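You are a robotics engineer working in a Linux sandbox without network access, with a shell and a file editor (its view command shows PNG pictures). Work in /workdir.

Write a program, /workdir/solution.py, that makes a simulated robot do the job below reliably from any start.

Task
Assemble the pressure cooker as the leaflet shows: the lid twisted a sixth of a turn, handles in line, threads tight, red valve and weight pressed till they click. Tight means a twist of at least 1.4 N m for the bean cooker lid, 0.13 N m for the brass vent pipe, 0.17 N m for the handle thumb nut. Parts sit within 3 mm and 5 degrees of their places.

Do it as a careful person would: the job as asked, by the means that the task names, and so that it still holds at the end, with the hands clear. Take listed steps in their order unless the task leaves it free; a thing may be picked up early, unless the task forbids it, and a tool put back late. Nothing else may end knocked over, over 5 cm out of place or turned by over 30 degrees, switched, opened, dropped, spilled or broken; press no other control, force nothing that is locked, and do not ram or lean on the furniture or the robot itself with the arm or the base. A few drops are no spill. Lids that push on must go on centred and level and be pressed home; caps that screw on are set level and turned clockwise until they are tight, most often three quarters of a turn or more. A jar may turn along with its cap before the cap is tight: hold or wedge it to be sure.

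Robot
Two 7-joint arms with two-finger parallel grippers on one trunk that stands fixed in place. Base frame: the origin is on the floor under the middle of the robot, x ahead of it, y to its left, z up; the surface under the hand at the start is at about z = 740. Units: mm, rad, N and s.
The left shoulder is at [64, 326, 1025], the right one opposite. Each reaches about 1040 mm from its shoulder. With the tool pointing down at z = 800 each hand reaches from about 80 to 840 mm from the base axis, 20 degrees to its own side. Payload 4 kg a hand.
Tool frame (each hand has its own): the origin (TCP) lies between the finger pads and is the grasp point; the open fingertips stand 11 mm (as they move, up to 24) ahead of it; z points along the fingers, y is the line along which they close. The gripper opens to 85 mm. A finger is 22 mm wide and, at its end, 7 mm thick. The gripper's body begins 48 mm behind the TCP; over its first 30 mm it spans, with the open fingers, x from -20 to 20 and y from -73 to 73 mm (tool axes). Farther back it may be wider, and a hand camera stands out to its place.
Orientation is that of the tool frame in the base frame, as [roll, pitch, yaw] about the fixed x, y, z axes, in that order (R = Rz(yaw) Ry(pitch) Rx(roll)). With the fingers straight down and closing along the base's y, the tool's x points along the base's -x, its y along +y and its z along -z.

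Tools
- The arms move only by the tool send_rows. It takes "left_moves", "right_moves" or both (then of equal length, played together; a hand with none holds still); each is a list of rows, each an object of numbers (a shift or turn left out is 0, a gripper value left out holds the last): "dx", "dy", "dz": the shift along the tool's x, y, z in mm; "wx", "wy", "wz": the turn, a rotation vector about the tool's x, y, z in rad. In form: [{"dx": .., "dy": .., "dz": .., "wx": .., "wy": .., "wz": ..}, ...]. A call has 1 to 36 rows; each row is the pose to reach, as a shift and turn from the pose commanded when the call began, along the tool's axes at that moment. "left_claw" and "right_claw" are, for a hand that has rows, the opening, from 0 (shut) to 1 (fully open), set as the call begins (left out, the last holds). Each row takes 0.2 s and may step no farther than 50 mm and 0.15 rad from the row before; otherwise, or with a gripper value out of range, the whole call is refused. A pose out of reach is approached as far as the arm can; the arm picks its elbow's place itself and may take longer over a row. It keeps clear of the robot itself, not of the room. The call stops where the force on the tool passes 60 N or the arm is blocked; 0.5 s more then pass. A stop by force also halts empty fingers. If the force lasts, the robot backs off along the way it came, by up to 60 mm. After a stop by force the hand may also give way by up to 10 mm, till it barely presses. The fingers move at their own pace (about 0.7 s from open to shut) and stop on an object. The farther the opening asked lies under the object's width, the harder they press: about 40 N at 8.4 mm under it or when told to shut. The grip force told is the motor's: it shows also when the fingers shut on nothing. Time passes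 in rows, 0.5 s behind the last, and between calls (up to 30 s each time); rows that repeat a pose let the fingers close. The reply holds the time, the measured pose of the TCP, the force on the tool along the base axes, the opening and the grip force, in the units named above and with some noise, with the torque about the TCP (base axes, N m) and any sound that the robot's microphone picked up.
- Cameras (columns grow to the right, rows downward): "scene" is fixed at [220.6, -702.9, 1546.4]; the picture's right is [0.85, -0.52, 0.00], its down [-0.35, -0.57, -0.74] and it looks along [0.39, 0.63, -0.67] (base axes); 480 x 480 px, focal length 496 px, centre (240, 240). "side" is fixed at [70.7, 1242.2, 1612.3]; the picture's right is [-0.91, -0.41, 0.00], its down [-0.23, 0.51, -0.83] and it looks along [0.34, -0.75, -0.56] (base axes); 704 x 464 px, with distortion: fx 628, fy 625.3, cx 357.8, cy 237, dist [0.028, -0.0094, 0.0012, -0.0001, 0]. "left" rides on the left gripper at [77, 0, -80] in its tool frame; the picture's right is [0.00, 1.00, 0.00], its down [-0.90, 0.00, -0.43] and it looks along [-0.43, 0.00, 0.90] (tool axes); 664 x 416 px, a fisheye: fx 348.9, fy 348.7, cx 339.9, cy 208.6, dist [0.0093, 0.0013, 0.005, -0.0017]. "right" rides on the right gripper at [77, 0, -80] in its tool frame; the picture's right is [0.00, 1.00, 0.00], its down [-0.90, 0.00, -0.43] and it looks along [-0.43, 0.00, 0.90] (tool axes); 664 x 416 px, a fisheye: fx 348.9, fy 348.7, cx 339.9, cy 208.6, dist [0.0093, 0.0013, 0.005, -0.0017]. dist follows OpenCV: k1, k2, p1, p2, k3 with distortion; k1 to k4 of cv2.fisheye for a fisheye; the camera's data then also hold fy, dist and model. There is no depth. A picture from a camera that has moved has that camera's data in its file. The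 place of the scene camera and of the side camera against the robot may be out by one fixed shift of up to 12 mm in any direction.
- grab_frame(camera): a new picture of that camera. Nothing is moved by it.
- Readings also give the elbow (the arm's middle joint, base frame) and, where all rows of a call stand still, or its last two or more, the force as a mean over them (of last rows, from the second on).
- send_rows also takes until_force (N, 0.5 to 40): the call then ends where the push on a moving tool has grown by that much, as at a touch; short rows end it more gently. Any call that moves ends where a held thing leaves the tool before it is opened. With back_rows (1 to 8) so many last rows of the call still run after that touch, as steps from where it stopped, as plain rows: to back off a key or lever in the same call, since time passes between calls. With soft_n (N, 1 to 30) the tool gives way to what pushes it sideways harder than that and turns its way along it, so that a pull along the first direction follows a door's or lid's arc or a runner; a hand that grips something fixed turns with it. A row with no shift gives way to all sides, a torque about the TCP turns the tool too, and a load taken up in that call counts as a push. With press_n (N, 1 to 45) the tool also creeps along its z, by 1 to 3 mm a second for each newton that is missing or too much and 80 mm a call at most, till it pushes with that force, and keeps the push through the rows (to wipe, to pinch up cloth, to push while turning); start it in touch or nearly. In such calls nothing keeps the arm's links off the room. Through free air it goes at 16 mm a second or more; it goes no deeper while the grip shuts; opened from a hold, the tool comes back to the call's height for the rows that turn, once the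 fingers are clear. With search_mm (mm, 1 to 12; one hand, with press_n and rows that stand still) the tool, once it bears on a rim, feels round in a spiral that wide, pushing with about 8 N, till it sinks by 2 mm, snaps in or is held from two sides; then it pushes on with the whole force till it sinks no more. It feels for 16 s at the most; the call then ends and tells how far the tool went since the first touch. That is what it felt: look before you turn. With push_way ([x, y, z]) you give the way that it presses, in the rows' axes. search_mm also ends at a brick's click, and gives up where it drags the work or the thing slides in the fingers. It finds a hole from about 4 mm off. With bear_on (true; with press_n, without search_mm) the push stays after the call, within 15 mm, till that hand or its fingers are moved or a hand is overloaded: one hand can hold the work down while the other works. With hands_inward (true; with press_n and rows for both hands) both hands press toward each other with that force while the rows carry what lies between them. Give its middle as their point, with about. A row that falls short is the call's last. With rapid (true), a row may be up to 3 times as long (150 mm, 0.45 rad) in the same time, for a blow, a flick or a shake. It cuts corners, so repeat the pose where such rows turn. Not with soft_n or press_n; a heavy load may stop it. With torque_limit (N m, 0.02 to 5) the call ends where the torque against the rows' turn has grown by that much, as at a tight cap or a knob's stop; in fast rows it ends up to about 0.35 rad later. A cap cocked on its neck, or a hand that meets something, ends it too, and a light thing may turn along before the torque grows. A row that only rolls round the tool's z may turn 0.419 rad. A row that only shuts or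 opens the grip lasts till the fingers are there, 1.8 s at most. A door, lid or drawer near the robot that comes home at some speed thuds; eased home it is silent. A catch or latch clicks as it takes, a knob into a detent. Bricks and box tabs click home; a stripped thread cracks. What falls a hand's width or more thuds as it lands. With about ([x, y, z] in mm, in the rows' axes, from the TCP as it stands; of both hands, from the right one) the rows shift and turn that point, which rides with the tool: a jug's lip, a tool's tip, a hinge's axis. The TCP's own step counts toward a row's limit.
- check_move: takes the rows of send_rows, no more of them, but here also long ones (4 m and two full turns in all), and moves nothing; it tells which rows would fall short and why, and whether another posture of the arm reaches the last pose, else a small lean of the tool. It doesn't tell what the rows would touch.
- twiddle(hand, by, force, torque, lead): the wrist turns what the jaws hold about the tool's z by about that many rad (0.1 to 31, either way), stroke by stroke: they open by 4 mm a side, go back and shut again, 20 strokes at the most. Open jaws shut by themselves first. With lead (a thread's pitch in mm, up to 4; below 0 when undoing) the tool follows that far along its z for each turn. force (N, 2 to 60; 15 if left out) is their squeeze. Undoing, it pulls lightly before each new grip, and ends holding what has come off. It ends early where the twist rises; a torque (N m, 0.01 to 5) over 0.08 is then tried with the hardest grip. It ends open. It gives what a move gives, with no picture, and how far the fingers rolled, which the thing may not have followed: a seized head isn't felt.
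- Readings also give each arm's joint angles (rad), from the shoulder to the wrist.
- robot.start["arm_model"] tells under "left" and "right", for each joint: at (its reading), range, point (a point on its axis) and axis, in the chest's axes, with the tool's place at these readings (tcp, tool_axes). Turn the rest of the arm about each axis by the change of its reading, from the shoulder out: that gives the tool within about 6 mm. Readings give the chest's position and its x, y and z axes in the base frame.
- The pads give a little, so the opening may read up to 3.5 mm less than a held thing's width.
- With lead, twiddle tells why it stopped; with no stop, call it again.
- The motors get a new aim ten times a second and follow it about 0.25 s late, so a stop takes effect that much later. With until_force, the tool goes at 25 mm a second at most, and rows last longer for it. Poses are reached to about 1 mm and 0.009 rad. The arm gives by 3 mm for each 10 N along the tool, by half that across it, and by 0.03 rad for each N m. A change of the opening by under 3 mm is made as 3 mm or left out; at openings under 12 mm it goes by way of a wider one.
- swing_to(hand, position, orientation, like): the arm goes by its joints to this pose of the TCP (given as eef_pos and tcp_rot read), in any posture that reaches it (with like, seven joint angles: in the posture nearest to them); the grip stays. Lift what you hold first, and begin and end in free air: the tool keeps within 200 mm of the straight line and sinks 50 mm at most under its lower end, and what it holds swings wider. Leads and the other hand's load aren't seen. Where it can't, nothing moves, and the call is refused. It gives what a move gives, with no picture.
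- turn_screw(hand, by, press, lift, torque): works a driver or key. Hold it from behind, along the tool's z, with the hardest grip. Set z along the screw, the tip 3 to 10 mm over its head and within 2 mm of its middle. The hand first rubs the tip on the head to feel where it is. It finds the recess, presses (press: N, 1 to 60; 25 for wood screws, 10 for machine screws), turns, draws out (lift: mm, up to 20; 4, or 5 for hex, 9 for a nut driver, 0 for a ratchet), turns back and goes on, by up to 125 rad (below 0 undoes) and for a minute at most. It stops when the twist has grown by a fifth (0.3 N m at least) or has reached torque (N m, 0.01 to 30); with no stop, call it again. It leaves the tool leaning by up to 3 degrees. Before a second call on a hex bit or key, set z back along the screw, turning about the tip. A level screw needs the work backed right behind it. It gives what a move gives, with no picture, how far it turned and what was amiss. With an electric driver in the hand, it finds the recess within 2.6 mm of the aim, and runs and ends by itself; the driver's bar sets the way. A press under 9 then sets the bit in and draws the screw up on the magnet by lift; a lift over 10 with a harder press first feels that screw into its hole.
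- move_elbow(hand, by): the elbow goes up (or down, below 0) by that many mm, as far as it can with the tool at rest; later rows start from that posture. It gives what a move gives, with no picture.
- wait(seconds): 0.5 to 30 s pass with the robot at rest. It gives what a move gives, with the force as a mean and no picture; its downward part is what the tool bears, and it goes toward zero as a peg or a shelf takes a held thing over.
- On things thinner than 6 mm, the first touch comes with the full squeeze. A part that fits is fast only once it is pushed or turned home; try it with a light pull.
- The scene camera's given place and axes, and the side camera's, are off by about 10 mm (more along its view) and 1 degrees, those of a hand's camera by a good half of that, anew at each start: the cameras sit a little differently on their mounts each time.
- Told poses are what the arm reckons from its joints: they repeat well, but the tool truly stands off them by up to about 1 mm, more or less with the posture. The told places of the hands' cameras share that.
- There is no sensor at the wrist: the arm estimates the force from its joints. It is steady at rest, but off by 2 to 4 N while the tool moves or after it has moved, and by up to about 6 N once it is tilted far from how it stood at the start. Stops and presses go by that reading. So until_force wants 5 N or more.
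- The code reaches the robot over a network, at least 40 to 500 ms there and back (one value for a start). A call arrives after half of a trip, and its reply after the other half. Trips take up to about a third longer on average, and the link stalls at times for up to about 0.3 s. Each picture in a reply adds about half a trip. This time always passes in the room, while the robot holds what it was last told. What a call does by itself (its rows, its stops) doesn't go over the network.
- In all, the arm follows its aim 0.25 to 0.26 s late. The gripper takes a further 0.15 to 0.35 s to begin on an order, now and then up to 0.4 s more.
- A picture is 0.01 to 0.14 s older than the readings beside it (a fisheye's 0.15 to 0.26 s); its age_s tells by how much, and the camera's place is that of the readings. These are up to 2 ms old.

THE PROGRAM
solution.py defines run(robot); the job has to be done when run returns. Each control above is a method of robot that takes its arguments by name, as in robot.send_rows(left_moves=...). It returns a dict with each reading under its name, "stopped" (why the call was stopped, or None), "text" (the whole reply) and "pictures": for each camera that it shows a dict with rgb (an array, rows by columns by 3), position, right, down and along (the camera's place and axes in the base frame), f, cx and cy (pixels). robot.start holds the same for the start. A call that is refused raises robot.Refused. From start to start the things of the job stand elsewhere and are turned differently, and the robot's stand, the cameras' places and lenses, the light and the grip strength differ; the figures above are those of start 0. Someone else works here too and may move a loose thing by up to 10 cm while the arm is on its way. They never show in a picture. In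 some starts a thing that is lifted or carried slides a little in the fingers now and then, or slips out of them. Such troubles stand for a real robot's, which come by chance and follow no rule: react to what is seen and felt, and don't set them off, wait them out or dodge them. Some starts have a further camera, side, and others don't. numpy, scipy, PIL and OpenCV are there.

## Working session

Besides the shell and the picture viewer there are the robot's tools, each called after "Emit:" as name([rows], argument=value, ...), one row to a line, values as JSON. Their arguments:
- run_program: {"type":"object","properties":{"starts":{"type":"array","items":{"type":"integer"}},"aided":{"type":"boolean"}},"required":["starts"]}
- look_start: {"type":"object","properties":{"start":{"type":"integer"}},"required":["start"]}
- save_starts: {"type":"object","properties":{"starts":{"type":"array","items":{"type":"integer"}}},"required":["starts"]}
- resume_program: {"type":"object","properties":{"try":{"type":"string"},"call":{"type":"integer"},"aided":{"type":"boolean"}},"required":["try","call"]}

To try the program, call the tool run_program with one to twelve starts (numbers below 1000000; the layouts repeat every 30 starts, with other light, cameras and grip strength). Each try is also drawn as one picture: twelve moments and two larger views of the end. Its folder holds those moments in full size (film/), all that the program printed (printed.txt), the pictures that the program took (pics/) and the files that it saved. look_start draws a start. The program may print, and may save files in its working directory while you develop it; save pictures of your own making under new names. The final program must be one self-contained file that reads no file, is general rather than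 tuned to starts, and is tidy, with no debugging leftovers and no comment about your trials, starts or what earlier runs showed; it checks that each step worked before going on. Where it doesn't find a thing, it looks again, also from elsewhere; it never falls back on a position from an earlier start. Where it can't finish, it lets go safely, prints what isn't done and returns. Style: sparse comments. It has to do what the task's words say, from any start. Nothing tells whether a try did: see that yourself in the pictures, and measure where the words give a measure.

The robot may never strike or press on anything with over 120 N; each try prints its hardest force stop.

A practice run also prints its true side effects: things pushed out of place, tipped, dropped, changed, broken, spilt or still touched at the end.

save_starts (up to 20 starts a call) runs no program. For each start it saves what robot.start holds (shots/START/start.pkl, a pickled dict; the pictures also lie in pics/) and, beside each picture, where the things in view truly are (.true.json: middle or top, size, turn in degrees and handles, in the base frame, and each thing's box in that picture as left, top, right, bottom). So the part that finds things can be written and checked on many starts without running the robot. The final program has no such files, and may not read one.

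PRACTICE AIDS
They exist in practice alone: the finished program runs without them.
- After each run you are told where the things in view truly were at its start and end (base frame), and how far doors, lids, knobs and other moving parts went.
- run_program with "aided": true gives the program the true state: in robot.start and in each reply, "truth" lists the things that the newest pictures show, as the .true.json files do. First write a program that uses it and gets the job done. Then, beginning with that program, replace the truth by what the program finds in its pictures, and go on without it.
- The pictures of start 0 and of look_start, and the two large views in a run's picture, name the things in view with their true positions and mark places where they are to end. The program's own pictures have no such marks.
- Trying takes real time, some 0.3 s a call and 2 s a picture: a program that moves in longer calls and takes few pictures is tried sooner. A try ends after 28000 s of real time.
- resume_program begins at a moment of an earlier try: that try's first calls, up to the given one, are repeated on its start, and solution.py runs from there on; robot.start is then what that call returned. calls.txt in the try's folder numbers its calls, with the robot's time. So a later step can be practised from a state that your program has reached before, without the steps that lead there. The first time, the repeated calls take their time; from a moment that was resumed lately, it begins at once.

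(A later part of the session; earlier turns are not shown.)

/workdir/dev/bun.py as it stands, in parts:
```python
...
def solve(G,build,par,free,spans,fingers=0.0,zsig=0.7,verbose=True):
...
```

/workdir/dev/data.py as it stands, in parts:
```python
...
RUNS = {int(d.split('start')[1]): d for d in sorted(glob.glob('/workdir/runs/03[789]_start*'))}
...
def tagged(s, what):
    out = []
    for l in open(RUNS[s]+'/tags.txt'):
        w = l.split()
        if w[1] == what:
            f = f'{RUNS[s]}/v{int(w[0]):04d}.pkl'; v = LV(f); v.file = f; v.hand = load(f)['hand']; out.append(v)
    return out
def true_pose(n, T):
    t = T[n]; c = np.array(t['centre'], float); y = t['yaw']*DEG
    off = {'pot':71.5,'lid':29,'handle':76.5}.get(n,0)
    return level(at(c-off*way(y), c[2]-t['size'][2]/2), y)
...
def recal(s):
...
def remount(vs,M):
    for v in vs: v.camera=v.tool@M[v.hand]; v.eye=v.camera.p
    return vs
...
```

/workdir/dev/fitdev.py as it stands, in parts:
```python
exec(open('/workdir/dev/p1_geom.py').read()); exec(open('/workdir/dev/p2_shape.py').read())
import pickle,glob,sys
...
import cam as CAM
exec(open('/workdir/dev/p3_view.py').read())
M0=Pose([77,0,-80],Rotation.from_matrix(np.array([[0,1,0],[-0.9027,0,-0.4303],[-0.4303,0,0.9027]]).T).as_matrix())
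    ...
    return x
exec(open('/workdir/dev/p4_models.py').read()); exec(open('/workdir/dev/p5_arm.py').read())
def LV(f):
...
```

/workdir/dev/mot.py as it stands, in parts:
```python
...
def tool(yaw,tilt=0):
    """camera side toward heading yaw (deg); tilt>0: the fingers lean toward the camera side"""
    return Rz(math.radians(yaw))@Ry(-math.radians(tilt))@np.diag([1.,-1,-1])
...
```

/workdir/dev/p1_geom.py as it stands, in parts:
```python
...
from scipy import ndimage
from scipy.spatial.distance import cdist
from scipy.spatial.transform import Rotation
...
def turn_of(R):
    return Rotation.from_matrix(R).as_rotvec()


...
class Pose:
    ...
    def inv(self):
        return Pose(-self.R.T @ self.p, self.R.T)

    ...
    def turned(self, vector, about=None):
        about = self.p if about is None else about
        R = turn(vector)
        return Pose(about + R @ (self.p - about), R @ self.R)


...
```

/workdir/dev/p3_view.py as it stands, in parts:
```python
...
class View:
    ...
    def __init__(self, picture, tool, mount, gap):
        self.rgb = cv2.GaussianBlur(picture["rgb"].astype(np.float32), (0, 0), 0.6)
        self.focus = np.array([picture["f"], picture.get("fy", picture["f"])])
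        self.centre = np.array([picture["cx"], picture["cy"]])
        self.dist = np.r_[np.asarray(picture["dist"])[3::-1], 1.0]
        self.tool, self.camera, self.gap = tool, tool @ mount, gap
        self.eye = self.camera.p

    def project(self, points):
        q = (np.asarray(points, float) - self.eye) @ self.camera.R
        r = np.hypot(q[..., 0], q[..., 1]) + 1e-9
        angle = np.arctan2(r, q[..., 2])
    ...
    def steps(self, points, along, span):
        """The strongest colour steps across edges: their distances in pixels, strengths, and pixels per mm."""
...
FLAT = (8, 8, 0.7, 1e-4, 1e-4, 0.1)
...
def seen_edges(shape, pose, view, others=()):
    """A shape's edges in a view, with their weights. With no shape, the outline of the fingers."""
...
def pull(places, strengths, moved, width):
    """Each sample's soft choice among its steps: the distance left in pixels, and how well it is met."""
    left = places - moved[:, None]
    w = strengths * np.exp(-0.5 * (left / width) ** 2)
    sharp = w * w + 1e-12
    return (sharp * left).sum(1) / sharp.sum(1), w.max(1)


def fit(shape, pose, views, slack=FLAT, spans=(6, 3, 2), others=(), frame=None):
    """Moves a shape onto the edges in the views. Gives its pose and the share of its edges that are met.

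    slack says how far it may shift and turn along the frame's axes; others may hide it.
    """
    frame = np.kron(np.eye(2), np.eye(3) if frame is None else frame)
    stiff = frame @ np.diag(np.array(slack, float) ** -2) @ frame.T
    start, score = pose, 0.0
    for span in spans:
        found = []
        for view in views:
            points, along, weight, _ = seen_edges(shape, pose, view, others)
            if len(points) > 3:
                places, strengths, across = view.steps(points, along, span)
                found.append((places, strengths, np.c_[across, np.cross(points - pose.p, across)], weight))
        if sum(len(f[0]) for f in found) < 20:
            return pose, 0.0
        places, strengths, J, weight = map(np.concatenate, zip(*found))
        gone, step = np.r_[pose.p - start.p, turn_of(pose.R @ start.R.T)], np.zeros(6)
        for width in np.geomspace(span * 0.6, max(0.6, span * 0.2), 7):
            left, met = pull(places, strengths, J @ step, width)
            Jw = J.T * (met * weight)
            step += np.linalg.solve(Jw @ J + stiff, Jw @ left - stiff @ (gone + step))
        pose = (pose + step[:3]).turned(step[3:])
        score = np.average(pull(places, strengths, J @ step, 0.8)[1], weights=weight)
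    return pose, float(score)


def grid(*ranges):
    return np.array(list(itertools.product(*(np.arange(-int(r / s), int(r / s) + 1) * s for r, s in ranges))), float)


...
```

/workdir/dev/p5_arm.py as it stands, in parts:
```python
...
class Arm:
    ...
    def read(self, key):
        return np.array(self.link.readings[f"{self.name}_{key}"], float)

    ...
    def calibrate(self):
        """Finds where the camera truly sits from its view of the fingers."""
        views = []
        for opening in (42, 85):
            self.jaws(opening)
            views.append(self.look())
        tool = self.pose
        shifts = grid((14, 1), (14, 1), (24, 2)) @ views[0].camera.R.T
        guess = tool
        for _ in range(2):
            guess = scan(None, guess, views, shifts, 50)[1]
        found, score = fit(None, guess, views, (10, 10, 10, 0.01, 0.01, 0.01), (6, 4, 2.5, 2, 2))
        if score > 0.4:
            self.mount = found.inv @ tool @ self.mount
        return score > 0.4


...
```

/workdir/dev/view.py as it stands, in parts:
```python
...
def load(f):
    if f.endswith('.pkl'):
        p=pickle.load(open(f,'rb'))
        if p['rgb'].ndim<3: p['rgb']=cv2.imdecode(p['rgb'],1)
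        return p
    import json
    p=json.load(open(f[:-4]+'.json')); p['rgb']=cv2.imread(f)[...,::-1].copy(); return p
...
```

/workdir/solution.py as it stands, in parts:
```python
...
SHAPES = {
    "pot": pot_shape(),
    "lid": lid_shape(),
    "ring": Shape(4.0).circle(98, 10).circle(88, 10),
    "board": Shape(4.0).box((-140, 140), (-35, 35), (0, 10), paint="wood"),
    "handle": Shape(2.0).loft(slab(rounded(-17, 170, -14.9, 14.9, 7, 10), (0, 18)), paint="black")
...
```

```bash
cd /workdir && cat dev/dbg.py dev/x0.py dev/d1.py dev/data.py dev/t_close.py dev/t_survey.py dev/view.py dev/bun.py
```

```text
import pickle as _pk, os as _os
np.set_printoptions(precision=1, suppress=True, linewidth=170)
TRUTH = {}; QUIET = [False]
_N = [0]
NAMES = {'bean cooker pot':'pot','bean cooker lid':'lid','cooker sealing ring':'ring','valve board':'board','cooker lid handle':'handle','handle thumb nut':'nut','red safety valve':'valve','valve washer':'washer','brass vent pipe':'pipe','valve weight':'weight','pressure cooker leaflet':'leaflet'}
def _note(rep):
    for t in rep.get('truth') or []: TRUTH[NAMES.get(t['name'],t['name'])] = t
_call = Link.call
def _logged(self, name, **a):
    if not TRUTH: _note(self.robot.start)
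    rep = _call(self, name, **a); _N[0] += 1; _note(rep)
    if name != 'grab_frame':
        h = a.get('hand') or ('left' if 'left_moves' in a else 'right')
        extra = {k: (round(v,2) if isinstance(v,float) else v) for k, v in a.items() if not k.endswith('moves') and k not in ('hand','position','orientation','like','about')}
        known = ('clock','left_','right_','chest','left joints allow','right joints allow')
        text = ' | '.join(l for l in rep.get('text','').split('\n') if not l.startswith(known))
        text = text.replace('the commanded pose now lies on the row\'s line, as far along as the tool got','').replace('the force on the tool changed by as much as was asked','FORCE')
        if name == 'twiddle': text += str({k: v for k, v in rep.items() if not k.startswith(known) and k not in ('text','truth','pictures')})
        if h+'_eef_pos' in rep and not QUIET[0]:
            print(f"  #{_N[0]} {rep['clock']} {name[:4]} {h[0]} {extra or ''} p{rep[h+'_eef_pos']} F{rep[h+'_ft_force']} M{rep[h+'_moment']} g{rep[h+'_finger_gap']}/{rep[h+'_grasp_force']} {text}".replace(', ',','))
    return rep
Link.call = _logged
_look = Arm.look
def _saved(self):
    v = _look(self); v.n = _N[0]; picture = self.link.readings['pictures'][self.name]
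    _pk.dump(dict(picture, rgb=cv2.imencode('.jpg',picture['rgb'],[cv2.IMWRITE_JPEG_QUALITY,98,cv2.IMWRITE_JPEG_SAMPLING_FACTOR,cv2.IMWRITE_JPEG_SAMPLING_FACTOR_444])[1], pose=(self.pose.p, self.pose.R), mount=(self.mount.p, self.mount.R), gap=self.gap, truth=dict(TRUTH), hand=self.name), open(f'v{_N[0]:04d}.pkl', 'wb'))
    if not QUIET[0]: print(f'  #{_N[0]} look {self.name}')
    return v
Arm.look = _saved
def true_pose(n, T=None):
    t = (T or TRUTH)[n]; c = np.array(t['centre'], float); y = t['yaw']*DEG
    off = {'pot':71.5,'lid':29,'handle':76.5}.get(n,0)
    return level(at(c-off*way(y), c[2]-t['size'][2]/2), y)
def ps(p): return f"{p.p} yaw {p.yaw/DEG:.1f} tilt {p.tilt/DEG:.1f}"

_send = Arm.send
def _sent(self, *a, **k):
    r = _send(self, *a, **k); m = self.pose.p - self.aim.p
    if SHOWMISS: print('      miss', m, turn_of(self.pose.R @ self.aim.R.T)*1000)
    return r
Arm.send = _sent
SHOWMISS = False


def arms(robot, cal=True):
    link = Link(robot)
    L, R = Arm(link, 'left'), Arm(link, 'right')
    for a in (L, R) if cal else ():
        p = np.array([450, a.side*420, 1080.])
        a.swing(hand(p, a.bearing(p)))
        a.calibrate()
    if not cal:
        for a in (L, R): a.mount = Pose(*MOUNTS[a.name])
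    return link, L, R

def either(a, p, yaw, pitch=0):
    ys = sorted([yaw, yaw+math.pi], key=lambda y: abs(wrap(y - a.bearing(p))))
    return hand(p, ys[0], pitch)

def park(a):
    a.move(Pose(at(a.pose.p, max(a.pose.p[2], 1000)), a.pose.R), hand([450, a.side*420, 1050], 0))

def tp(*names):
    for n in names: print('TRUE', n, TRUTH[n]['centre'], TRUTH[n]['yaw'], TRUTH[n]['tilt'], TRUTH[n]['foot_top_z'])

def seeall(link):
    link.call('grab_frame', camera='scene')

MOUNTS = {'left': ([76.83304818128964, 0.6993310575991698, -85.01452768594683], [[-0.002885427300937916, -0.9043199346110156, -0.426845557754112], [0.9999837526035511, -0.00470779636184077, 0.003214215664007188], [-0.004916181262963394, -0.4268293482394847, 0.9043188257706712]]), 'right': ([73.8422696969674, 3.0562170805877775, -66.07118767088339], [[0.010532651058686603, -0.905209549047985, -0.4248349509798126], [0.9999383938691476, 0.00804632114324443, 0.007646252837116683], [-0.0035031026341351967, -0.4248893138552717, 0.9052385316829654]])}

def do_ring(link, L, R):
    seeall(link)
    ring = true_pose('ring'); ring = level(at(ring.p, 740))
    d = unit(at(R.shoulder - ring.p, 0))
    g = either(R, at(ring.p + d*93, 744 + tip_reach(10)), heading(d) + math.pi/2)
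    R.move(g + UP*100, opening=30)
    R.look()
    R.approach(g)
    R.jaws(0)
    held = R.pose.inv @ ring
    R.move(g + UP*170, step=25)
    R.look()
    pot = true_pose('pot')
    d2 = unit(at(R.shoulder - pot.p, 0))
    g = level(at(pot.p, 857), heading(d2) - heading(d)) @ held.inv
    R.move(g + UP*40, step=25)
    R.look()
    R.approach(g + UP*12)
    R.look()
    R.move(g + UP*2.5, step=2)
    R.jaws(22)
    R.move(g + UP*80, step=20)
    R.look(); tp('ring', 'pot')
    park(R)
MOUNTS = {'left': ([75.32425070577426, 2.9171395862747564, -77.26486508026585], [[-0.008098869363929818, -0.9027159735818614, -0.4301607598970133], [0.9999312286035963, -0.010959870490135998, 0.004173643748652594], [-0.00848212109835854, -0.43009737534538567, 0.9027426551031488]]), 'right': ([79.50625631354973, -1.9639937231586955, -88.78470232517886], [[-0.012219857093002294, -0.9072154393218733, -0.4204887890879456], [0.9999240505849337, -0.01041290322132903, -0.006592761812895581], [0.0016025462380038465, -0.42053741581757415, 0.9072737810292056]])}

def do_twist(link, L, R, off):
    seeall(link)
    pot, lid = true_pose('pot'), true_pose('lid')
    held = L.pose.inv @ lid
    held.p[:2] = -76, 0
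    g = level(at(pot.p, 857), pot.yaw+off*DEG) @ held.inv
    L.approach(g + UP*12)
    L.move(g - UP*10, step=3, until_force=8, settle=0)
    L.look(); tp('lid')
    g = hand(pot([222,0,104]), pot.yaw, -25*DEG)
    R.move(g + UP*100, opening=60)
    R.move(g, step=20); R.jaws(0)
    about = L.pose.inv(at(pot.p, L.pose.p[2]))
    QUIET[0] = True
    def torque(a): return a.read('moment')[2] + np.cross(a.pose.p - pot.p, a.read('mean force'))[2]/1000
    for k, d in enumerate([.14,.14,.14,.14,.14]+[.05]*16):
        r = L.send([row(vector=(0,0,a)) for a in (d/2,d,d,d,d,d)], about=about.tolist(), **(dict(press_n=8) if k<3 else {}))
        L.look()
        print(f"hand {L.pose.yaw/DEG:.1f} z {L.pose.p[2]} lid {TRUTH['lid']['yaw']} {TRUTH['lid']['centre'][2]} pot {TRUTH['pot']['yaw']} TL {torque(L):.2f} TR {torque(R):.2f} {r['stopped']}", [l for l in r['text'].split('\n') if not l.startswith(('left','right','chest','clock'))])
        if r['stopped'] or abs(torque(L)) > 2.2: break
    L.jaws(40); R.jaws(50)
    L.move(L.pose + UP*80); R.move(R.pose + UP*80)
    L.look(); R.look(); tp('lid','pot')
    QUIET[0] = False

def fit_lid(a, views, guess=None, slack=(8,8,2,1e-4,1e-4,0.1), others=()):
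    lid = guess or true_pose('lid')
    found, s = fit(SHAPES['lid'], lid, views, slack, others=others)
    print(f'lid fit {np.round(found.p*10)/10} {found.yaw/DEG:.2f} score {s:.2f}')
    return found

def tolerance(a, top, depth, offsets, force=8):
    QUIET[0] = True
    for off in offsets:
        g = top + np.r_[off, 0.]
        a.approach(g)
        p0 = a.pose.p
        r = a.move(g - UP*(depth+5), step=3, until_force=force, settle=0)
        a.rest(2)
        print(f'off {off} real {(p0-top.p)[:2]} went {top.p[2]-a.pose.p[2]:.1f} of {depth} shift {(a.pose.p-p0)[:2]} F {a.force}', [l[:40] for l in r['text'].split('\n') if not l.startswith(('left','right','chest','clock'))])
        a.move(Pose(at(a.pose.p, top.p[2]), top.R), step=5)
    QUIET[0] = False

def pick_upright(a, name, width, lift=3, yaw=None, opening=None, grip=0):
    a.look()
    t = true_pose(name); z = TRUTH[name]['foot_top_z'][0]
    t = level(at(t.p, 758 if name == 'washer' else 740 if z < 745 else 750))
    yaw = a.bearing(t.p) if yaw is None else yaw
    g = hand(t([0,0,lift+tip_reach(width)]), yaw)
    a.move(high(a, a.pose), high(a, g), g + UP*45, opening=opening or width+20)
    v = a.look()
    t, s = fit(SHAPES[name], t, [v], (8,8,.3,1e-4,1e-4,1e-4)); print(name, ps(t), s)
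    g = hand(t([0,0,lift+tip_reach(width)]), yaw)
    a.approach(g); a.jaws(grip)
    v = a.look()
    t, s = fit(SHAPES[name], t, [v], (8,8,.3,1e-4,1e-4,1e-4)); print(name, ps(t), s)
    held = a.pose.inv @ t; print(held.p)
    a.move(g + UP*30, step=10); a.look()
    a.move(high(a, g))
    return held

def hover(a, name, held, spot, above, yaw=None):
    seeall(a.link)
    lid = true_pose('lid'); lid.p[2] = 854.5
    yaw = a.bearing(lid(spot)) if yaw is None else yaw
    g = hand(lid(spot), yaw); g = g - g.R @ held.p
    a.move(g + UP*(above+50), g + UP*(above+20))
    v = a.look()
    lid = fit_lid(a, [v], lid, FLAT, others=[(SHAPES[name], a.pose @ held), (SHAPES['handle'], lid @ level([STUD_X,0,PLATE_TOP]))])
    t, s = fit(SHAPES[name], a.pose @ held, [v], (8,8,.3,1e-4,1e-4,1e-4)); print(name, s, (a.pose.inv @ t).p)
    g = hand(lid(spot), yaw); g = g - g.R @ held.p
    a.approach(g + UP*above); a.look()
    return g

def high(a, g, z=990):
    p = at(g.p, z)
    if a.span(p) > 650: p -= way(a.bearing(p))*(a.span(p)-650)
    return Pose(p, g.R)

def tag(v, *what):
    open('tags.txt','a').write(f"{v.n} {' '.join(map(str,what))}\n")

def run(robot):
    QUIET[0] = True
    link = Link(robot); L, R = Arm(link,'left'), Arm(link,'right')
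    home = {a: hand([430, a.side*460, 1080], a.side*0.3) for a in (L,R)}
    for a in (L,R): a.swing(home[a])
    for a in (L,R):
        if not a.calibrate(): print('cal failed')
    _pk.dump(link.call('grab_frame', camera='scene')['pictures']['scene'], open('scene.pkl','wb'))
    for a, ys in ((L,((640,520),(480,330),(640,150))),(R,((620,-560),(480,-400),(640,-240),(480,-60)))):
        for x, y in ys:
            a.move(hand([x,y,1060],0,25*DEG)); tag(a.look(),'survey')
        a.move(home[a])
    P = {n: true_pose(n) for n in SHAPES}
    cloud = np.concatenate([P[n](SHAPES[n].cloud) for n in ('pot','lid','handle')])
    for a in (L,R):
        for n in SHAPES:
            if n == 'board': continue
            small = n in ('nut','valve','washer','pipe','weight')
            c = np.array(TRUTH[n]['centre'],float) if small or n == 'handle' else P[n]([0,0,{'pot':123,'lid':35,'ring':10}[n]])
            if n != 'pot' and (c[1] > 60) != (a is L): continue
            if n == 'pot' and a is R: continue
            first = True
            for dy in (-90,0,90):
                opts = [leaning(a,c,a.bearing(c)+dy*DEG,l*DEG,d) for d in ((70,100,140,180) if small else (140,180)) for l in (0,8,16,24,32)]
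                opts = [g for g in opts if a.reaches(g) and clearance(g,85,cloud)>15 and (g.p[2]>890 or norm((g.p-P['pot'].p)[:2])>190 and clearance(g,85,cloud)>60)]
                if not opts: print('no view', n, dy); continue
                g = opts[0]
                if first: a.move(raised(a,a.aim,920), raised(a,g,920), g)
                else: a.move(g)
                first = False
                tag(a.look(), n, dy)
        a.move(raised(a,a.aim,950), home[a])
    _pk.dump(TRUTH, open('truth.pkl','wb'))
exec(open('/workdir/dev/fitdev.py').read())
import time, os
np.set_printoptions(precision=2,suppress=True,linewidth=170)
RUNS = {int(d.split('start')[1]): d for d in sorted(glob.glob('/workdir/runs/03[789]_start*'))}
SMALL = ('nut','valve','washer','pipe','weight')
def tagged(s, what):
    out = []
    for l in open(RUNS[s]+'/tags.txt'):
        w = l.split()
        if w[1] == what:
            f = f'{RUNS[s]}/v{int(w[0]):04d}.pkl'; v = LV(f); v.file = f; v.hand = load(f)['hand']; out.append(v)
    return out
def true_pose(n, T):
    t = T[n]; c = np.array(t['centre'], float); y = t['yaw']*DEG
    off = {'pot':71.5,'lid':29,'handle':76.5}.get(n,0)
    return level(at(c-off*way(y), c[2]-t['size'][2]/2), y)
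def crop(v, p, half, size):
    u = v.project(p); m = size/(2*half)
    return cv2.warpAffine(np.clip(v.raw if hasattr(v,'raw') else v.rgb,0,255).astype(np.uint8)[...,::-1], np.array([[m,0,size/2-m*u[0]],[0,m,size/2-m*u[1]]]), (size,size), flags=cv2.INTER_CUBIC)
def recal(s):
    out={}
    for h in ('left','right'):
        vs=[LV(f) for f in sorted(glob.glob(RUNS[s]+'/v*.pkl'))[:4] if load(f)['hand']==h]
        tool=vs[1].tool; m=vs[0].tool.inv@vs[0].camera; shifts=grid((14,1),(14,1),(24,2))@vs[0].camera.R.T
        g=tool
        for _ in range(2): g=scan(None,g,vs,shifts,50)[1]
        f,sc=fit(None,g,vs,(10,10,10,.006,.006,.006),(6,4,2.5,2,2)); out[h]=f.inv@tool@m; out[h+'s']=sc
    return out
def remount(vs,M):
    for v in vs: v.camera=v.tool@M[v.hand]; v.eye=v.camera.p
    return vs
def bbox_centre(n,P):
    c=SHAPES[n].cloud; return P((c.min(0)+c.max(0))/2)
def err(n,P,T):
    t=T[n]
    if KINDS[n].tilts:
        tl=P.tilt/DEG; tt=t['tilt']
        if n in('nut','washer'): tl=min(tl,180-tl)
        return norm(bbox_centre(n,P)-t['centre']), tl-tt
    Q=true_pose(n,T); return norm((P.p-Q.p)[:2]), 0 if n=='ring' else wrap(P.yaw-Q.yaw)/DEG
exec(open('/workdir/dev/data.py').read())
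from multiprocessing import Pool
cv2.setNumThreads(1)
def one(s):
    t=time.time(); P,M=pickle.load(open(f'/tmp/sv{s}.pkl','rb')); M={h:Pose(*M[h]) for h in M}; out=[]; res={}
    S=Scene(); S.poses={k:Pose(*p) for k,p in P.items()}; rng=np.random.default_rng(s)
    for n in KINDS:
        if n=='board': continue
        vs=remount(tagged(s,n),M); T=vs[-1].truth
        if T[n]['centre']!=vs[0].truth[n]['centre']: print(s,n,'moved between'); continue
        c=np.array(T[n]['centre'][:2],float) if KINDS[n].tilts else middle(n,true_pose(n,T))[:2]
        f1=S.find(n,vs[1:2],np.array([c-110,c+110]),3)
        f=S.find(n,vs,np.array([c-20,c+20]),2)
        if not f or not f1: out.append(f'{n} NONE {len(f1)} {len(f)}'); continue
        S.poses[n]=f[0][0]; e=err(n,f[0][0],T); e1=err(n,f1[0][0],T); res[n]=(f[0][1],*e,f1[0][1],*e1, f1[1][1] if len(f1)>1 else 0)
        if e[0]>2.5 or abs(e[1])>(6 if KINDS[n].tilts else 1.5) or f[0][1]<KINDS[n].least: out.append(f"{n}(t{T[n]['tilt']}) "+' '.join('%.2f/%.1f/%.0f'%(sc,*err(n,P,T)) for P,sc in f))
        if e1[0]>10 or f1[0][1]<KINDS[n].least: out.append(f"1:{n}(t{T[n]['tilt']}) "+' '.join('%.2f/%.0f/%.0f'%(sc,*err(n,P,T)) for P,sc in f1))
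    pickle.dump({k:(p.p,p.R) for k,p in S.poses.items()},open(f'/tmp/cl{s}.pkl','wb'))
    if out: print(s,'%.0fs'%(time.time()-t),' | '.join(out),flush=True)
    return res
R=Pool(2).map(one,[int(a) for a in sys.argv[1:]] or list(RUNS),1)
for n in KINDS:
    E=np.array([r[n] for r in R if n in r])
    if len(E): print(n,len(E),'score',np.quantile(E[:,0],[0,.1,.5]),'err',np.quantile(E[:,1],[.5,.9,1]),np.quantile(np.abs(E[:,2]),[.5,1]),'single',np.quantile(E[:,3],[0,.1,.5]),np.quantile(E[:,4],[.5,1]),'2nd',E[:,6].max().round(2))
exec(open('/workdir/dev/data.py').read())
from multiprocessing import Pool
cv2.setNumThreads(1)
def one(s):
    t=time.time(); M=recal(s); vs=remount(tagged(s,'survey'),M); T=vs[-1].truth; S=Scene(); out=[]; res={}; area=table_area(vs); res['area']=area.ravel()
    for n in KINDS:
        f=S.find(n,vs,area)
        if not f: out.append(f'{n} NONE'); continue
        S.poses[n]=f[0][0]; e=err(n,f[0][0],T); res[n]=(f[0][1],*e)
        if e[0]>8 or abs(e[1])>(15 if KINDS[n].tilts else 3) or f[0][1]<KINDS[n].least: out.append(f"{n}(t{T[n]['tilt']}) "+' '.join('%.2f/%.0f/%.0f'%(sc,*err(n,P,T)) for P,sc in f))
    pickle.dump(({k:(p.p,p.R) for k,p in S.poses.items()},{h:(M[h].p,M[h].R) for h in('left','right')}),open(f'/tmp/sv{s}.pkl','wb'))
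    if out: print(s,'%.0fs'%(time.time()-t),' | '.join(out),flush=True)
    return res
R=Pool(2).map(one,[int(a) for a in sys.argv[1:]] or list(RUNS),1)
print(np.array([r['area'] for r in R]).T)
for n in KINDS:
    E=np.array([r[n] for r in R if n in r]); ok=E[:,1]<8; print(n,ok.sum(),'score',np.quantile(E[ok,0],[0,.1,.5]),'err',np.quantile(E[ok,1],[.5,1]),np.quantile(np.abs(E[ok,2]),[.5,1]))
import sys,pickle;sys.path.insert(0,'/workdir/dev')
from cam import *
def load(f):
    if f.endswith('.pkl'):
        p=pickle.load(open(f,'rb'))
        if p['rgb'].ndim<3: p['rgb']=cv2.imdecode(p['rgb'],1)
        return p
    import json
    p=json.load(open(f[:-4]+'.json')); p['rgb']=cv2.imread(f)[...,::-1].copy(); return p
def sheet(ims,cols):
    h=max(i.shape[0] for i in ims);w=max(i.shape[1] for i in ims)
    rows=(len(ims)+cols-1)//cols; S=np.zeros((rows*h,cols*w,3),np.uint8)
    for k,i in enumerate(ims): S[k//cols*h:k//cols*h+i.shape[0],k%cols*w:k%cols*w+i.shape[1]]=i
    return S
if __name__=='__main__':
    out=sys.argv[1];cols=int(sys.argv[2]);sc=float(sys.argv[3]);ims=[]
    crop=None
    for f in sys.argv[4:]:
        if f.startswith('c='): crop=[int(v) for v in f[2:].split(',')] if f[2:] else None; continue
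        im=load(f)['rgb'][...,::-1]
        if crop: im=im[crop[1]:crop[3],crop[0]:crop[2]]
        im=cv2.resize(im,None,fx=sc,fy=sc,interpolation=cv2.INTER_CUBIC if sc>1 else cv2.INTER_AREA)
        cv2.putText(im,f.split('/')[-1][:-4],(3,12),0,0.45,(0,255,255),1); ims.append(im)
    cv2.imwrite(out,sheet(ims,cols))
exec(open('/workdir/dev/data.py').read())
def seen_idx(shape,pose,view,own=False):
    rows=shape.rows=np.asarray(shape.rows); eye=pose.inv(view.eye)
    sight=unit(eye-rows[:,:3]); a,b=(sight*rows[:,6:9]).sum(1),(sight*rows[:,9:12]).sum(1)
    rim=a*b<0; keep=rim|((rows[:,12]>0)&(np.minimum(a,b)>0.12)&(not own))
    keep[keep]=~shape.hides(eye,rows[keep,:3]); i=np.flatnonzero(keep)
    P,t=pose(rows[i,:3]),rows[i,3:6]@pose.R.T; s=P-view.eye
    w=np.minimum(rows[i,13]*np.linalg.norm(np.cross(t,s),axis=1)/(s**2).sum(1)*view.focus[0]/3,2)*np.where(rim[i],1,.7)
    ok=view.within(view.project(P)) if own else view.shows(P)
    return i[ok],P[ok],t[ok],w[ok]
def remount1(v,m): v.camera=v.tool@m; v.eye=v.camera.p
class Group:
    def __init__(s,start,hand): s.start,s.hand,s.items,s.fviews=start,hand,[],[]
def groups(starts,names):
    out=[]
    for s in starts:
        for h in ('left','right'):
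            g=Group(s,h)
            for n in names:
                vs=[v for v in tagged(s,n) if v.hand==h]
                if len(vs)<3 or any(v.truth[n]['centre']!=vs[0].truth[n]['centre'] for v in vs): continue
                t=vs[0].truth[n]
                if t['tilt']>1: continue
                P=true_pose(n,vs[0].truth); P.p[2]=758 if n=='washer' else 740 if P.p[2]<745 else 750
                for v in vs: v.rgb=v.rgb.astype(np.float32)
                g.items.append([n,P,Pose(P.p,P.R),vs]); g.mount=g.mount0=vs[0].tool.inv@vs[0].camera
            fs=sorted(glob.glob(RUNS[s]+'/v*.pkl'))[:4]
            g.fviews=[LV(f) for f in fs if load(f)['hand']==h]; g.given=g.fviews[0].tool.inv@g.fviews[0].camera
            if g.items: out.append(g)
    return out
def solve(G,build,par,free,spans,fingers=0.0,zsig=0.7,verbose=True):
    for span in spans:
        S=build(par); D={}
        for k in free:
            p2=dict(par); p2[k]+=1e-4; S2=build(p2,k)
            for n in S2:
                d=(np.asarray(S2[n].rows)[:,:3]-np.asarray(S[n].rows)[:,:3])*1e4
                if np.abs(d).max()>1e-3: D[n,k]=d
        data=[]
        for g in G:
            N=6+6*len(g.items); L=[]
            todo=[(j,n,S[n],P,v) for j,(n,P,_,vs) in enumerate(g.items) for v in vs]
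            if fingers: todo+=[(-1,'f%d'%round(v.gap/42),S['f%d'%round(v.gap/42)],v.tool,v) for v in g.fviews]
            for j,n,sh,P,v in todo:
                remount1(v,g.mount); i,X,t,w=seen_idx(sh,P,v,j<0)
                if len(i)<4: continue
                pl,st,A=v.steps(X,t,span); J=np.zeros((len(i),N+len(free)))
                J[:,:3]=-A@v.tool.R; J[:,3:6]=-np.cross(X-v.eye,A)@v.tool.R
                if j>=0: J[:,6+6*j:12+6*j]=np.c_[A,np.cross(X-P.p,A)]
                for q,k in enumerate(free):
                    if (n,k) in D: J[:,N+q]=((D[n,k][i]@P.R.T)*A).sum(1)
                L.append((pl,st,J,w*(fingers if j<0 else 1),np.full(len(i),j)))
            pri=np.r_[[5,5,5,.02,.02,.02],np.concatenate([[3,3,zsig,1e-4,1e-4,.05 if n in('lid','pot','handle') else 1e-4] for n,*_ in g.items])]**-2.
            gone=np.r_[g.mount.p-g.mount0.p,turn_of(g.mount.R@g.mount0.R.T),np.concatenate([np.r_[P.p-P0.p,turn_of(P.R@P0.R.T)] for _,P,P0,_ in g.items])]
            data.append([*map(np.concatenate,zip(*L)),pri*9,gone,np.zeros(N)])
        dx=np.zeros(len(free))
        for width in np.geomspace(span*.6,max(.6,span*.2),6):
            H=np.eye(len(free))*1.; b=-dx*1.; back=[]
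            for pl,st,J,w,_,pri,gone,d in data:
                N=len(d); r,m=pull(pl,st,J@np.r_[d,dx],width); Jw=J.T*(m*w); A=Jw@J; c=Jw@r
                Ai=np.linalg.inv(A[:N,:N]+np.diag(pri)); c[:N]-=pri*(gone+d)
                H+=A[N:,N:]-A[N:,:N]@Ai@A[:N,N:]; b+=c[N:]-A[N:,:N]@Ai@c[:N]; back.append((Ai@c[:N],Ai@A[:N,N:]))
            e=np.linalg.solve(H,b) if len(free) else dx; dx+=e
            for dd,(u,M) in zip(data,back): dd[-1]+=u-M@e
        for k,e in zip(free,dx): par[k]+=e
        sc={}
        for g,(pl,st,J,w,jj,pri,gone,d) in zip(G,data):
            g.mount=Pose(g.mount.p+d[:3],turn(d[3:6])@g.mount.R); r,m=pull(pl,st,J@np.r_[d,dx],.8)
            for j,it in enumerate(g.items):
                it[1]=(it[1]+d[6+6*j:9+6*j]).turned(d[9+6*j:12+6*j]); sc.setdefault(it[0],[]).append(np.average(m[jj==j],weights=w[jj==j]))
            if fingers: sc.setdefault('f',[]).append(np.average(m[jj<0],weights=w[jj<0]))
    if verbose:
        print({k:'%.2f/%.2f'%(np.mean(v),np.min(v)) for k,v in sc.items()})
        sd=np.sqrt(np.diag(np.linalg.inv(H))) if len(free) else []
        print(' '.join('%s=%.2f(%.2f)'%(k,par[k],s) for k,s in zip(free,sd)))
def report(G):
    for nm in ('mount0','given'):
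        M=np.array([np.r_[g.mount.p-getattr(g,nm).p,turn_of(g.mount.R@getattr(g,nm).R.T)*1000] for g in G]); print('mount -',nm,'mean',M.mean(0),'sd',M.std(0))
    for n in SHAPES:
        E=np.array([np.r_[P.p-P0.p,wrap(P.yaw-P0.yaw)/DEG] for g in G for m,P,P0,_ in g.items if m==n])
        if len(E): print(n,len(E),'mean',E.mean(0),'sd',E.std(0),'max',np.abs(E).max(0))
PAR=dict(lR=106.6,lz=17.3,br=14,bz=42,br0=15.5,bz0=33,sr=3.6,sz=55,kr=10.5,kz=40,kx=-55,kh=5,px0=52,px1=165,pw=10.8,pz=37,tx=75,tr=2.9,tz=66,nx=135,nr=2.9,nz=49,
 PR=102,Pz=123,Pi=86.8,Piz=117,Pl=99,Px0=113,Px1=245,Pw=14,Phz=102,Ro=98,Ri=88,Rz=10,hx0=-17,hx1=170,hw=14.9,hz=18,hr=3.5,hx=60,
 Nr=12.1,Nz=12,Nh=3,Vr=9,Vz=18,Vt=7.5,Vtz=20,Vb=8,Wr=11.4,Wh=4.5,Wz=3,Gr=15.8,Gz0=13.7,Gz1=27.7,Gt=10.5,Gz=32,Gs=13.5,fw=11,fi=.35,fo=6.95,ft=0,fr=5.35,fg=0)
def build(p,k=None):
    q=type('q',(),p); S={}; w=lambda c: k is None or k[0] in c
    if w('lbskptn'):
        s=Shape(2.0).circle(q.lR,q.lz)
        s.round([(105,0),(105,17),(80,24),(50,29.5),(10,32.5)],count=24,edges=False)
        s.round([(q.br0,q.bz0),(q.br,q.bz)],count=32).round([(q.sr,q.bz),(q.sr,q.sz)])
        s.round([(q.kr,26),(q.kr,q.kz)],q.kx,count=32).circle(q.kh,q.kz,q.kx).box((q.px0,q.px1),(-q.pw,q.pw),(q.pz-3,q.pz))
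        S['lid']=s.round([(q.tr,q.pz),(q.tr,q.tz)],q.tx).round([(q.nr,q.pz),(q.nr,q.nz)],q.nx)
    if w('P'):
        s=Shape(4.0).circle(q.PR,q.Pz).circle(q.Pi,q.Piz); s.loft(slab(rounded(q.Px0,q.Px1,-q.Pw,q.Pw,4,9),85,q.Phz))
        S['pot']=s.round([(86,0),(86,105)],count=20,edges=False)
    if w('R'): S['ring']=Shape(4.0).circle(q.Ro,q.Rz).circle(q.Ri,q.Rz)
    if w('h'): S['handle']=Shape(2.0).loft(slab(rounded(q.hx0,q.hx1,-q.hw,q.hw,7,10),0,q.hz)).circle(q.hr,q.hz).circle(q.hr,q.hz,q.hx)
    if w('N'): S['nut']=Shape().round([(q.Nr,0),(q.Nr,q.Nz)],count=32).circle(q.Nh,q.Nz)
    if w('V'): S['valve']=Shape().round([(3,0),(4.5,2),(4.5,8)]).round([(q.Vr,q.Vb),(q.Vr,q.Vz),(q.Vt,q.Vtz)],count=28)
    if w('W'): S['washer']=Shape().round([(q.Wr,0),(q.Wr,q.Wz)],count=32).circle(q.Wh,q.Wz)
    if w('G'): S['weight']=Shape().round([(q.Gs,0),(q.Gs,q.Gz0)],count=36).round([(q.Gr,q.Gz0),(q.Gr,q.Gz1),(q.Gt,q.Gz)],count=36)
    if w('f'):
      for name,gap in (('f1',42.0),('f2',85.3)):
        s,tip=Shape(1.0),tip_reach(gap)-.35+q.ft+q.fg*(name=='f1'); pad=rounded(tip-37.7,tip,-q.fw,q.fw,0,q.fr)
        for d in (-1,1):
            ys=lambda a,b: sorted([d*(gap/2+a),d*(gap/2+b)])
            s.loft([[(x,y,z) for z,x in pad] for y in ys(q.fi,q.fo)]); s.box((-8,8),ys(6.95,16),(tip-45,tip-7),edges=False); s.box((-20,20),ys(0,48),(tip-90,tip-37.7-3),edges=False)
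        s.rows=[r for r in s.rows if r[2]>tip-37.7+4]; S[name]=s
    return S
```

View /workdir/start0/pics/000_scene.png

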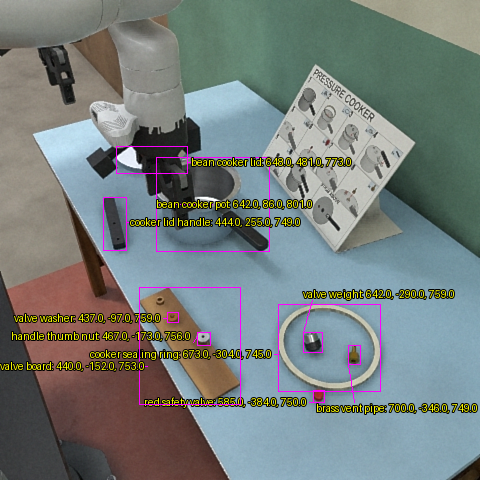

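```bash
cd /workdir && export OMP_NUM_THREADS=1 && python3 - <<'E'
import re
s=open('dev/p3_view.py').read()
s=s.replace('''        self.tool, self.camera, self.gap = tool, tool @ mount, gap
        self.eye = self.camera.p
''','''        self.tool, self.camera, self.gap = tool, tool @ mount, gap

    @property
    def eye(self):
        return self.camera.p
''')
old=s[s.index('def fit('):s.index('def grid(')]
new='''def fit(shape, pose, views, slack=FLAT, spans=(6, 3, 2), others=(), frame=None, lean=1e-7):
    """Moves a shape onto the edges in the views. Gives its pose and the share of its edges that are met.

    slack says how far it may shift and turn along the frame's axes, and lean how far the camera of the views
    may turn about the TCP. Others may hide it.
    """
    frame = block_diag(*[np.eye(3) if frame is None else frame] * 2, np.eye(3))
    stiff = frame @ np.diag(np.r_[slack, [lean] * 3] ** -2.0) @ frame.T
    gone, score = np.zeros(9), 0.0
    for span in spans:
        found = []
        for view in views:
            points, along, weight, _ = seen_edges(shape, pose, view, others)
            if len(points) > 3:
                places, strengths, across = view.steps(points, along, span)
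                J = np.c_[across, np.cross(points - pose.p, across), np.cross(across, points - view.tool.p) @ view.tool.R]
                found.append((places, strengths, J, weight))
        if sum(len(f[0]) for f in found) < 20:
            return pose, 0.0
        places, strengths, J, weight = map(np.concatenate, zip(*found))
        step = np.zeros(9)
        for width in np.geomspace(span * 0.6, max(0.6, span * 0.2), 7):
            left, met = pull(places, strengths, J @ step, width)
            Jw = J.T * (met * weight)
            step += np.linalg.solve(Jw @ J + stiff, Jw @ left - stiff @ (gone + step))
        pose, gone = (pose + step[:3]).turned(step[3:6]), gone + step
        for view in views:
            view.camera = view.camera.turned(view.tool.R @ step[6:], view.tool.p)
        score = np.average(pull(places, strengths, J @ step, 0.8)[1], weights=weight)
    return pose, float(score)


'''
s=s.replace(old,new)
open('dev/p3_view.py','w').write(s)
s=open('dev/p1_geom.py').read()
s=s.replace('from scipy.spatial.distance','from scipy.linalg import block_diag\nfrom scipy.spatial.distance')
open('dev/p1_geom.py','w').write(s)
s=open('dev/p5_arm.py').read()
s=s.replace('(10, 10, 10, 0.01, 0.01, 0.01)','(10, 10, 10, 0.006, 0.006, 0.006)')
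open('dev/p5_arm.py','w').write(s)
s=open('dev/data.py').read()
s=s.replace('; v.eye=v.camera.p','')
open('dev/data.py','w').write(s)
E
cat dev/fitdev.py | head -70; ls /tmp/sv*.pkl | wc -l; python3 -c "
import pickle
b=pickle.load(open('dev/bundle.pkl','rb')); print(type(b), len(b)); print(str(b)[:600])"
```

```text
exec(open('/workdir/dev/p1_geom.py').read()); exec(open('/workdir/dev/p2_shape.py').read())
import pickle,glob,sys
np.set_printoptions(precision=2,suppress=True,linewidth=170)
sys.path.insert(0,'/workdir/dev')
from view import load,sheet
import cam as CAM
exec(open('/workdir/dev/p3_view.py').read())
M0=Pose([77,0,-80],Rotation.from_matrix(np.array([[0,1,0],[-0.9027,0,-0.4303],[-0.4303,0,0.9027]]).T).as_matrix())
def toolpose(p):
    if 'pose' in p: return Pose(*p['pose'])
    C=Pose(p['position'],Rotation.from_matrix(CAM.axes(p).T).as_matrix()); return C@M0.inv
def mount(d): return Pose(M0.p+d[:3],turn(np.array(d[3:])/100)@M0.R)
def draw(view,items,scale=3,crop=None,raw=None):
    im=np.clip(view.rgb,0,255).astype(np.uint8)[...,::-1]
    P=[]
    for shape,pose in items:
        p,t,l,rim=shape.edges(pose.inv(view.eye)); p=pose(p); P.append(view.project(p[view.shows(p,-0.3)]))
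    P=np.concatenate(P)
    if crop is None: crop=np.r_[np.maximum(P.min(0)-12,0),P.max(0)+12].astype(int)
    if scale>20: scale=scale/max(crop[2]-crop[0],crop[3]-crop[1])
    im=im[crop[1]:crop[3],crop[0]:crop[2]]
    im=cv2.resize(im,None,fx=scale,fy=scale,interpolation=cv2.INTER_CUBIC)
    for u in P: cv2.circle(im,tuple(np.round(((u-crop[:2]+.5)*scale-.5)*8).astype(int)),7,(255,0,255),-1,cv2.LINE_AA,3)
    return im
def devfit(build,x,pics,spans=(10,6,4,2.5,2,2),prior=None,free=None,verbose=True):
    """build(x,k)->(mount,tool,[(shape,pose)]) ; sample order must not depend on x"""
    x=np.array(x,float); x0=x.copy(); free=np.arange(len(x)) if free is None else np.array(free)
    prior=np.full(len(x),30.) if prior is None else np.array(prior,float)
    for span in spans:
        PL=[];ST=[];J=[];K=[]
        for k,pic in enumerate(pics):
            m,tl,items=build(x,k); v=View(pic,tl,m,pic.get('gap',85))
            alts=[]
            for i in free:
                y=x.copy();y[i]+=1e-3;alts.append(build(y,k))
            for n,(shape,pose) in enumerate(items):
                rows=np.asarray(shape.rows); p,t,l,rim=shape.edges(pose.inv(v.eye))
                if not len(p): continue
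                idx=np.array([np.argmin(np.abs(rows[:,:3]-q).sum(1)) for q in p])
                P=pose(p); ok=v.shows(P,-0.3 if shape.spacing==1.0 and 'own' in pic else .8); P=P[ok];idx=idx[ok]
                if len(P)<3: continue
                pl,st,G=v.steps(P,t[ok]@pose.R.T,span)
                cols=[]
                for m2,tl2,it2 in alts:
                    s2,p2=it2[n]; r2=np.asarray(s2.rows)
                    if len(r2)!=len(rows): r2=rows
                    Q=(v.camera@(tl2@m2).inv)(p2(r2[idx,:3]))
                    cols.append(((Q-P)*G).sum(1)*1e3)
                PL.append(pl);ST.append(st);J.append(np.array(cols).T);K.append(np.full(len(P),k))
        PL,ST,J,K=map(np.concatenate,(PL,ST,J,K)); d=np.zeros(len(free))
        for width in np.geomspace(span*.6,max(.6,span*.2),8):
            r,w=pull(PL,ST,J@d,width)
            H=(J*w[:,None]).T@J+np.diag(1/prior[free]**2)
            d+=np.linalg.solve(H,J.T@(w*r)-(x[free]+d-x0[free])/prior[free]**2)
        x[free]+=d
    r,w=pull(PL,ST,J@d,.7)
    if verbose: print('score %.2f rms %.2f'%(w.mean(),np.sqrt((w*r*r).sum()/w.sum())),'per view',np.array([w[K==k].mean() for k in range(len(pics)) if (K==k).any()]))
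    return x
exec(open('/workdir/dev/p4_models.py').read()); exec(open('/workdir/dev/p5_arm.py').read())
def LV(f):
    p=load(f); v=View(p,Pose(*p['pose']),Pose(*p['mount']),p['gap']); v.truth=p.get('truth'); return v
exec(open('/workdir/dev/p6_scene.py').read())
30
<class 'dict'> 60
{(62, 'left'): (array([ 84.14108228,  -4.56087525, -80.89851062]), array([[ 0.00146066, -0.90628578, -0.42266294],
       [ 0.99997975,  0.00394145, -0.00499558],
       [ 0.00619332, -0.42264708,  0.90627319]])), (62, 'right'): (array([ 80.051369  ,   4.58422581, -75.85094792]), array([[ 1.57600772e-03, -8.98126577e-01, -4.39734202e-01],
       [ 9.99997848e-01,  2.00884066e-03, -5.18924516e-04],
       [ 1.34941584e-03, -4.39732437e-01,  8.98127810e-01]])), (63, 'left'): (array([ 76.4801943 ,   1.48528576, -77.14063212]), array([[ 5.21055904e-03, -8.98062837e-01, -4.39836324e-01],
       [ 9
```

```bash
cd /workdir && export OMP_NUM_THREADS=1 && cat > dev/t_trim.py <<'E'
exec(open('/workdir/dev/data.py').read())
from multiprocessing import Pool
cv2.setNumThreads(1)
B=pickle.load(open('/workdir/dev/bundle.pkl','rb'))
def e(m,b):
    d=m@b.inv; return np.r_[turn_of(d.R)*1000, d([0,0,15])-[0,0,15], d([0,0,100])-[0,0,100]]
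def one(s):
    P,M=pickle.load(open(f'/tmp/sv{s}.pkl','rb')); M={h:Pose(*M[h]) for h in M}; out={}
    for n in ('pot','lid','ring'):
        vs=remount(tagged(s,n),M); T=vs[-1].truth; h=vs[0].hand
        if len(vs)<3 or T[n]['centre']!=vs[0].truth[n]['centre']: continue
        p=true_pose(n,T); p.p[2]=740
        p,s0=fit(SHAPES[n],p,vs,FLAT,(8,4,2,2))
        p,s1=fit(SHAPES[n],p,vs,FLAT,(6,4,2,2),lean=0.005)
        b=Pose(*B[s,h]); m=vs[0].tool.inv@vs[0].camera
        out[n]=np.r_[s0,s1,e(M[h],b),e(m,b),p.p[2]-740]
    return out
R=Pool(2).map(one,list(RUNS),1)
for n in ('pot','lid','ring'):
    E=np.array([r[n] for r in R if n in r]); print(n,len(E)); print(' mean',E.mean(0)); print(' sd  ',E.std(0)); print(' max ',np.abs(E).max(0), 'min',E[:,:2].min(0))
E
time python3 dev/t_trim.py
```

```text
pot 30
 mean [ 0.53  0.66 -2.24  1.66 -0.99  0.01  0.02  0.1   0.15  0.21  0.1  -0.11 -0.56 -1.53 -0.03 -0.01  0.1  -0.07 -0.    0.1   0.22]
 sd   [0.08 0.06 1.97 4.14 2.94 0.17 0.1  0.38 0.48 0.19 0.38 0.46 1.86 2.94 0.12 0.1  0.38 0.15 0.09 0.38 0.84]
 max  [ 0.71  0.73  7.55 10.08  6.54  0.39  0.25  0.81  0.99  0.79  0.81  1.13  7.78  7.66  0.24  0.28  0.81  0.66  0.2   0.81  3.51] min [0.39 0.45]
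lid 30
 mean [ 0.4   0.49 -2.24  1.66 -0.99  0.01  0.02  0.1   0.15  0.21  0.1   0.   -0.64 -0.9  -0.03 -0.01  0.1  -0.08 -0.01  0.1   0.23]
 sd   [0.05 0.05 1.97 4.14 2.94 0.17 0.1  0.38 0.48 0.19 0.38 0.72 0.77 3.   0.13 0.1  0.38 0.1  0.09 0.38 0.44]
 max  [ 0.49  0.58  7.55 10.08  6.54  0.39  0.25  0.81  0.99  0.79  0.81  1.53  1.94  5.97  0.27  0.3   0.81  0.26  0.31  0.81  0.85] min [0.28 0.39]
ring 30
 mean [ 0.58  0.77  0.35  4.45 -0.52  0.1  -0.02 -0.12  0.48 -0.05 -0.12 -0.   -0.59 -0.55  0.03 -0.01 -0.12 -0.02 -0.01 -0.12  0.26]
 sd   [0.12 0.04 1.51 3.06 2.09 0.13 0.05 0.35 0.35 0.13 0.35 0.34 0.68 2.02 0.1  0.06 0.35 0.05 0.04 0.35 0.45]
 max  [ 0.77  0.86  3.4  10.02  5.84  0.35  0.15  0.81  1.05  0.3   0.82  0.83  2.09  5.19  0.25  0.16  0.81  0.14  0.09  0.81  1.14] min [0.4  0.69]
real	0m5.924s
user	0m10.329s
sys	0m0.389s
```

```bash
cd /workdir && export OMP_NUM_THREADS=1 && cat >> dev/data.py <<'E'
def mounts(s):
    f=f'/tmp/mt{s}.pkl'
    if not os.path.exists(f):
        M=recal(s); M={h:M[h] for h in ('left','right')}
        for n in ('lid','ring'):
            vs=remount(tagged(s,n),M); p=true_pose(n,vs[-1].truth); p.p[2]=740
            p,_=fit(SHAPES[n],p,vs,FLAT,(8,4,2,2)); fit(SHAPES[n],p,vs,FLAT,(6,4,2,2),lean=0.005)
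            M[vs[0].hand]=vs[0].tool.inv@vs[0].camera
        pickle.dump({h:(m.p,m.R) for h,m in M.items()},open(f,'wb'))
    return {h:Pose(*m) for h,m in pickle.load(open(f,'rb')).items()}
E
sed -i "s/M={h:Pose(\*M\[h\]) for h in M}/M=mounts(s)/" dev/t_close.py && time python3 dev/t_close.py
```

```text
64 weight moved between
64 6s pot(t0) 0.48/0.5/-14
66 8s pot(t0) 0.44/0.9/9 | weight(t180) 0.20/0.9/-0 | 1:weight(t180) 0.22/2/-0 0.06/112/-132 0.05/90/-5 | 1:nut(t37) 0.23/111/31 0.22/63/9 0.17/17/16
71 7s pot(t0) 0.42/1.0/-175
77 7s pipe(t90) 0.15/3.9/-15 | 1:pipe(t90) 0.22/8/-3 0.06/52/22 0.05/31/48
78 7s 1:handle(t0) 0.23/1/-0 0.10/113/13 0.08/187/-167
79 8s 1:valve(t0) 0.44/11/8 0.17/117/0 0.00/81/0
80 7s pipe(t90) 0.14/4.1/-22 0.07/8.9/41 | 1:pipe(t90) 0.36/11/5 0.07/66/22 0.07/57/25
82 8s weight(t180) 0.22/1.3/-0 | 1:weight(t180) 0.24/2/-0 0.05/110/-117 0.01/114/-136
83 7s 1:nut(t0) 0.44/132/87 0.39/2/0
86 6s pot(t0) 0.42/0.6/-13
pot 30 score [0.37 0.43 0.54] err [0.67 1.1  1.61] [  0.34 174.89] single [0.3  0.5  0.62] [0.67 1.74] 2nd 0.09
lid 30 score [0.24 0.27 0.33] err [0.48 1.12 1.3 ] [0.29 0.69] single [0.24 0.26 0.33] [0.52 1.51] 2nd 0.08
ring 30 score [0.65 0.72 0.77] err [0.53 1.04 1.67] [0. 0.] single [0.58 0.73 0.78] [0.59 1.76] 2nd 0.0
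handle 30 score [0.44 0.56 0.65] err [0.65 1.13 1.78] [0.22 0.73] single [0.23 0.46 0.62] [0.67 1.75] 2nd 0.13
weight 29 score [0.2  0.29 0.52] err [0.65 1.26 1.43] [0.   1.78] single [0.22 0.38 0.52] [1.1  2.48] 2nd 0.07
valve 30 score [0.32 0.56 0.71] err [0.68 1.13 1.98] [0.   4.23] single [0.44 0.57 0.76] [ 1.13 10.94] 2nd 0.17
pipe 30 score [0.14 0.41 0.48] err [0.77 1.49 4.11] [ 0.31 22.36] single [0.22 0.43 0.54] [ 0.82 10.83] 2nd 0.15
washer 30 score [0.32 0.34 0.39] err [1.02 1.44 1.56] [0. 0.] single [0.31 0.33 0.4 ] [1.8  6.65] 2nd 0.18
nut 30 score [0.3  0.35 0.48] err [0.68 1.23 1.69] [0.   4.49] single [0.23 0.36 0.46] [  1.39 132.38] 2nd 0.39
real	1m48.896s
user	3m33.060s
sys	0m1.586s
```

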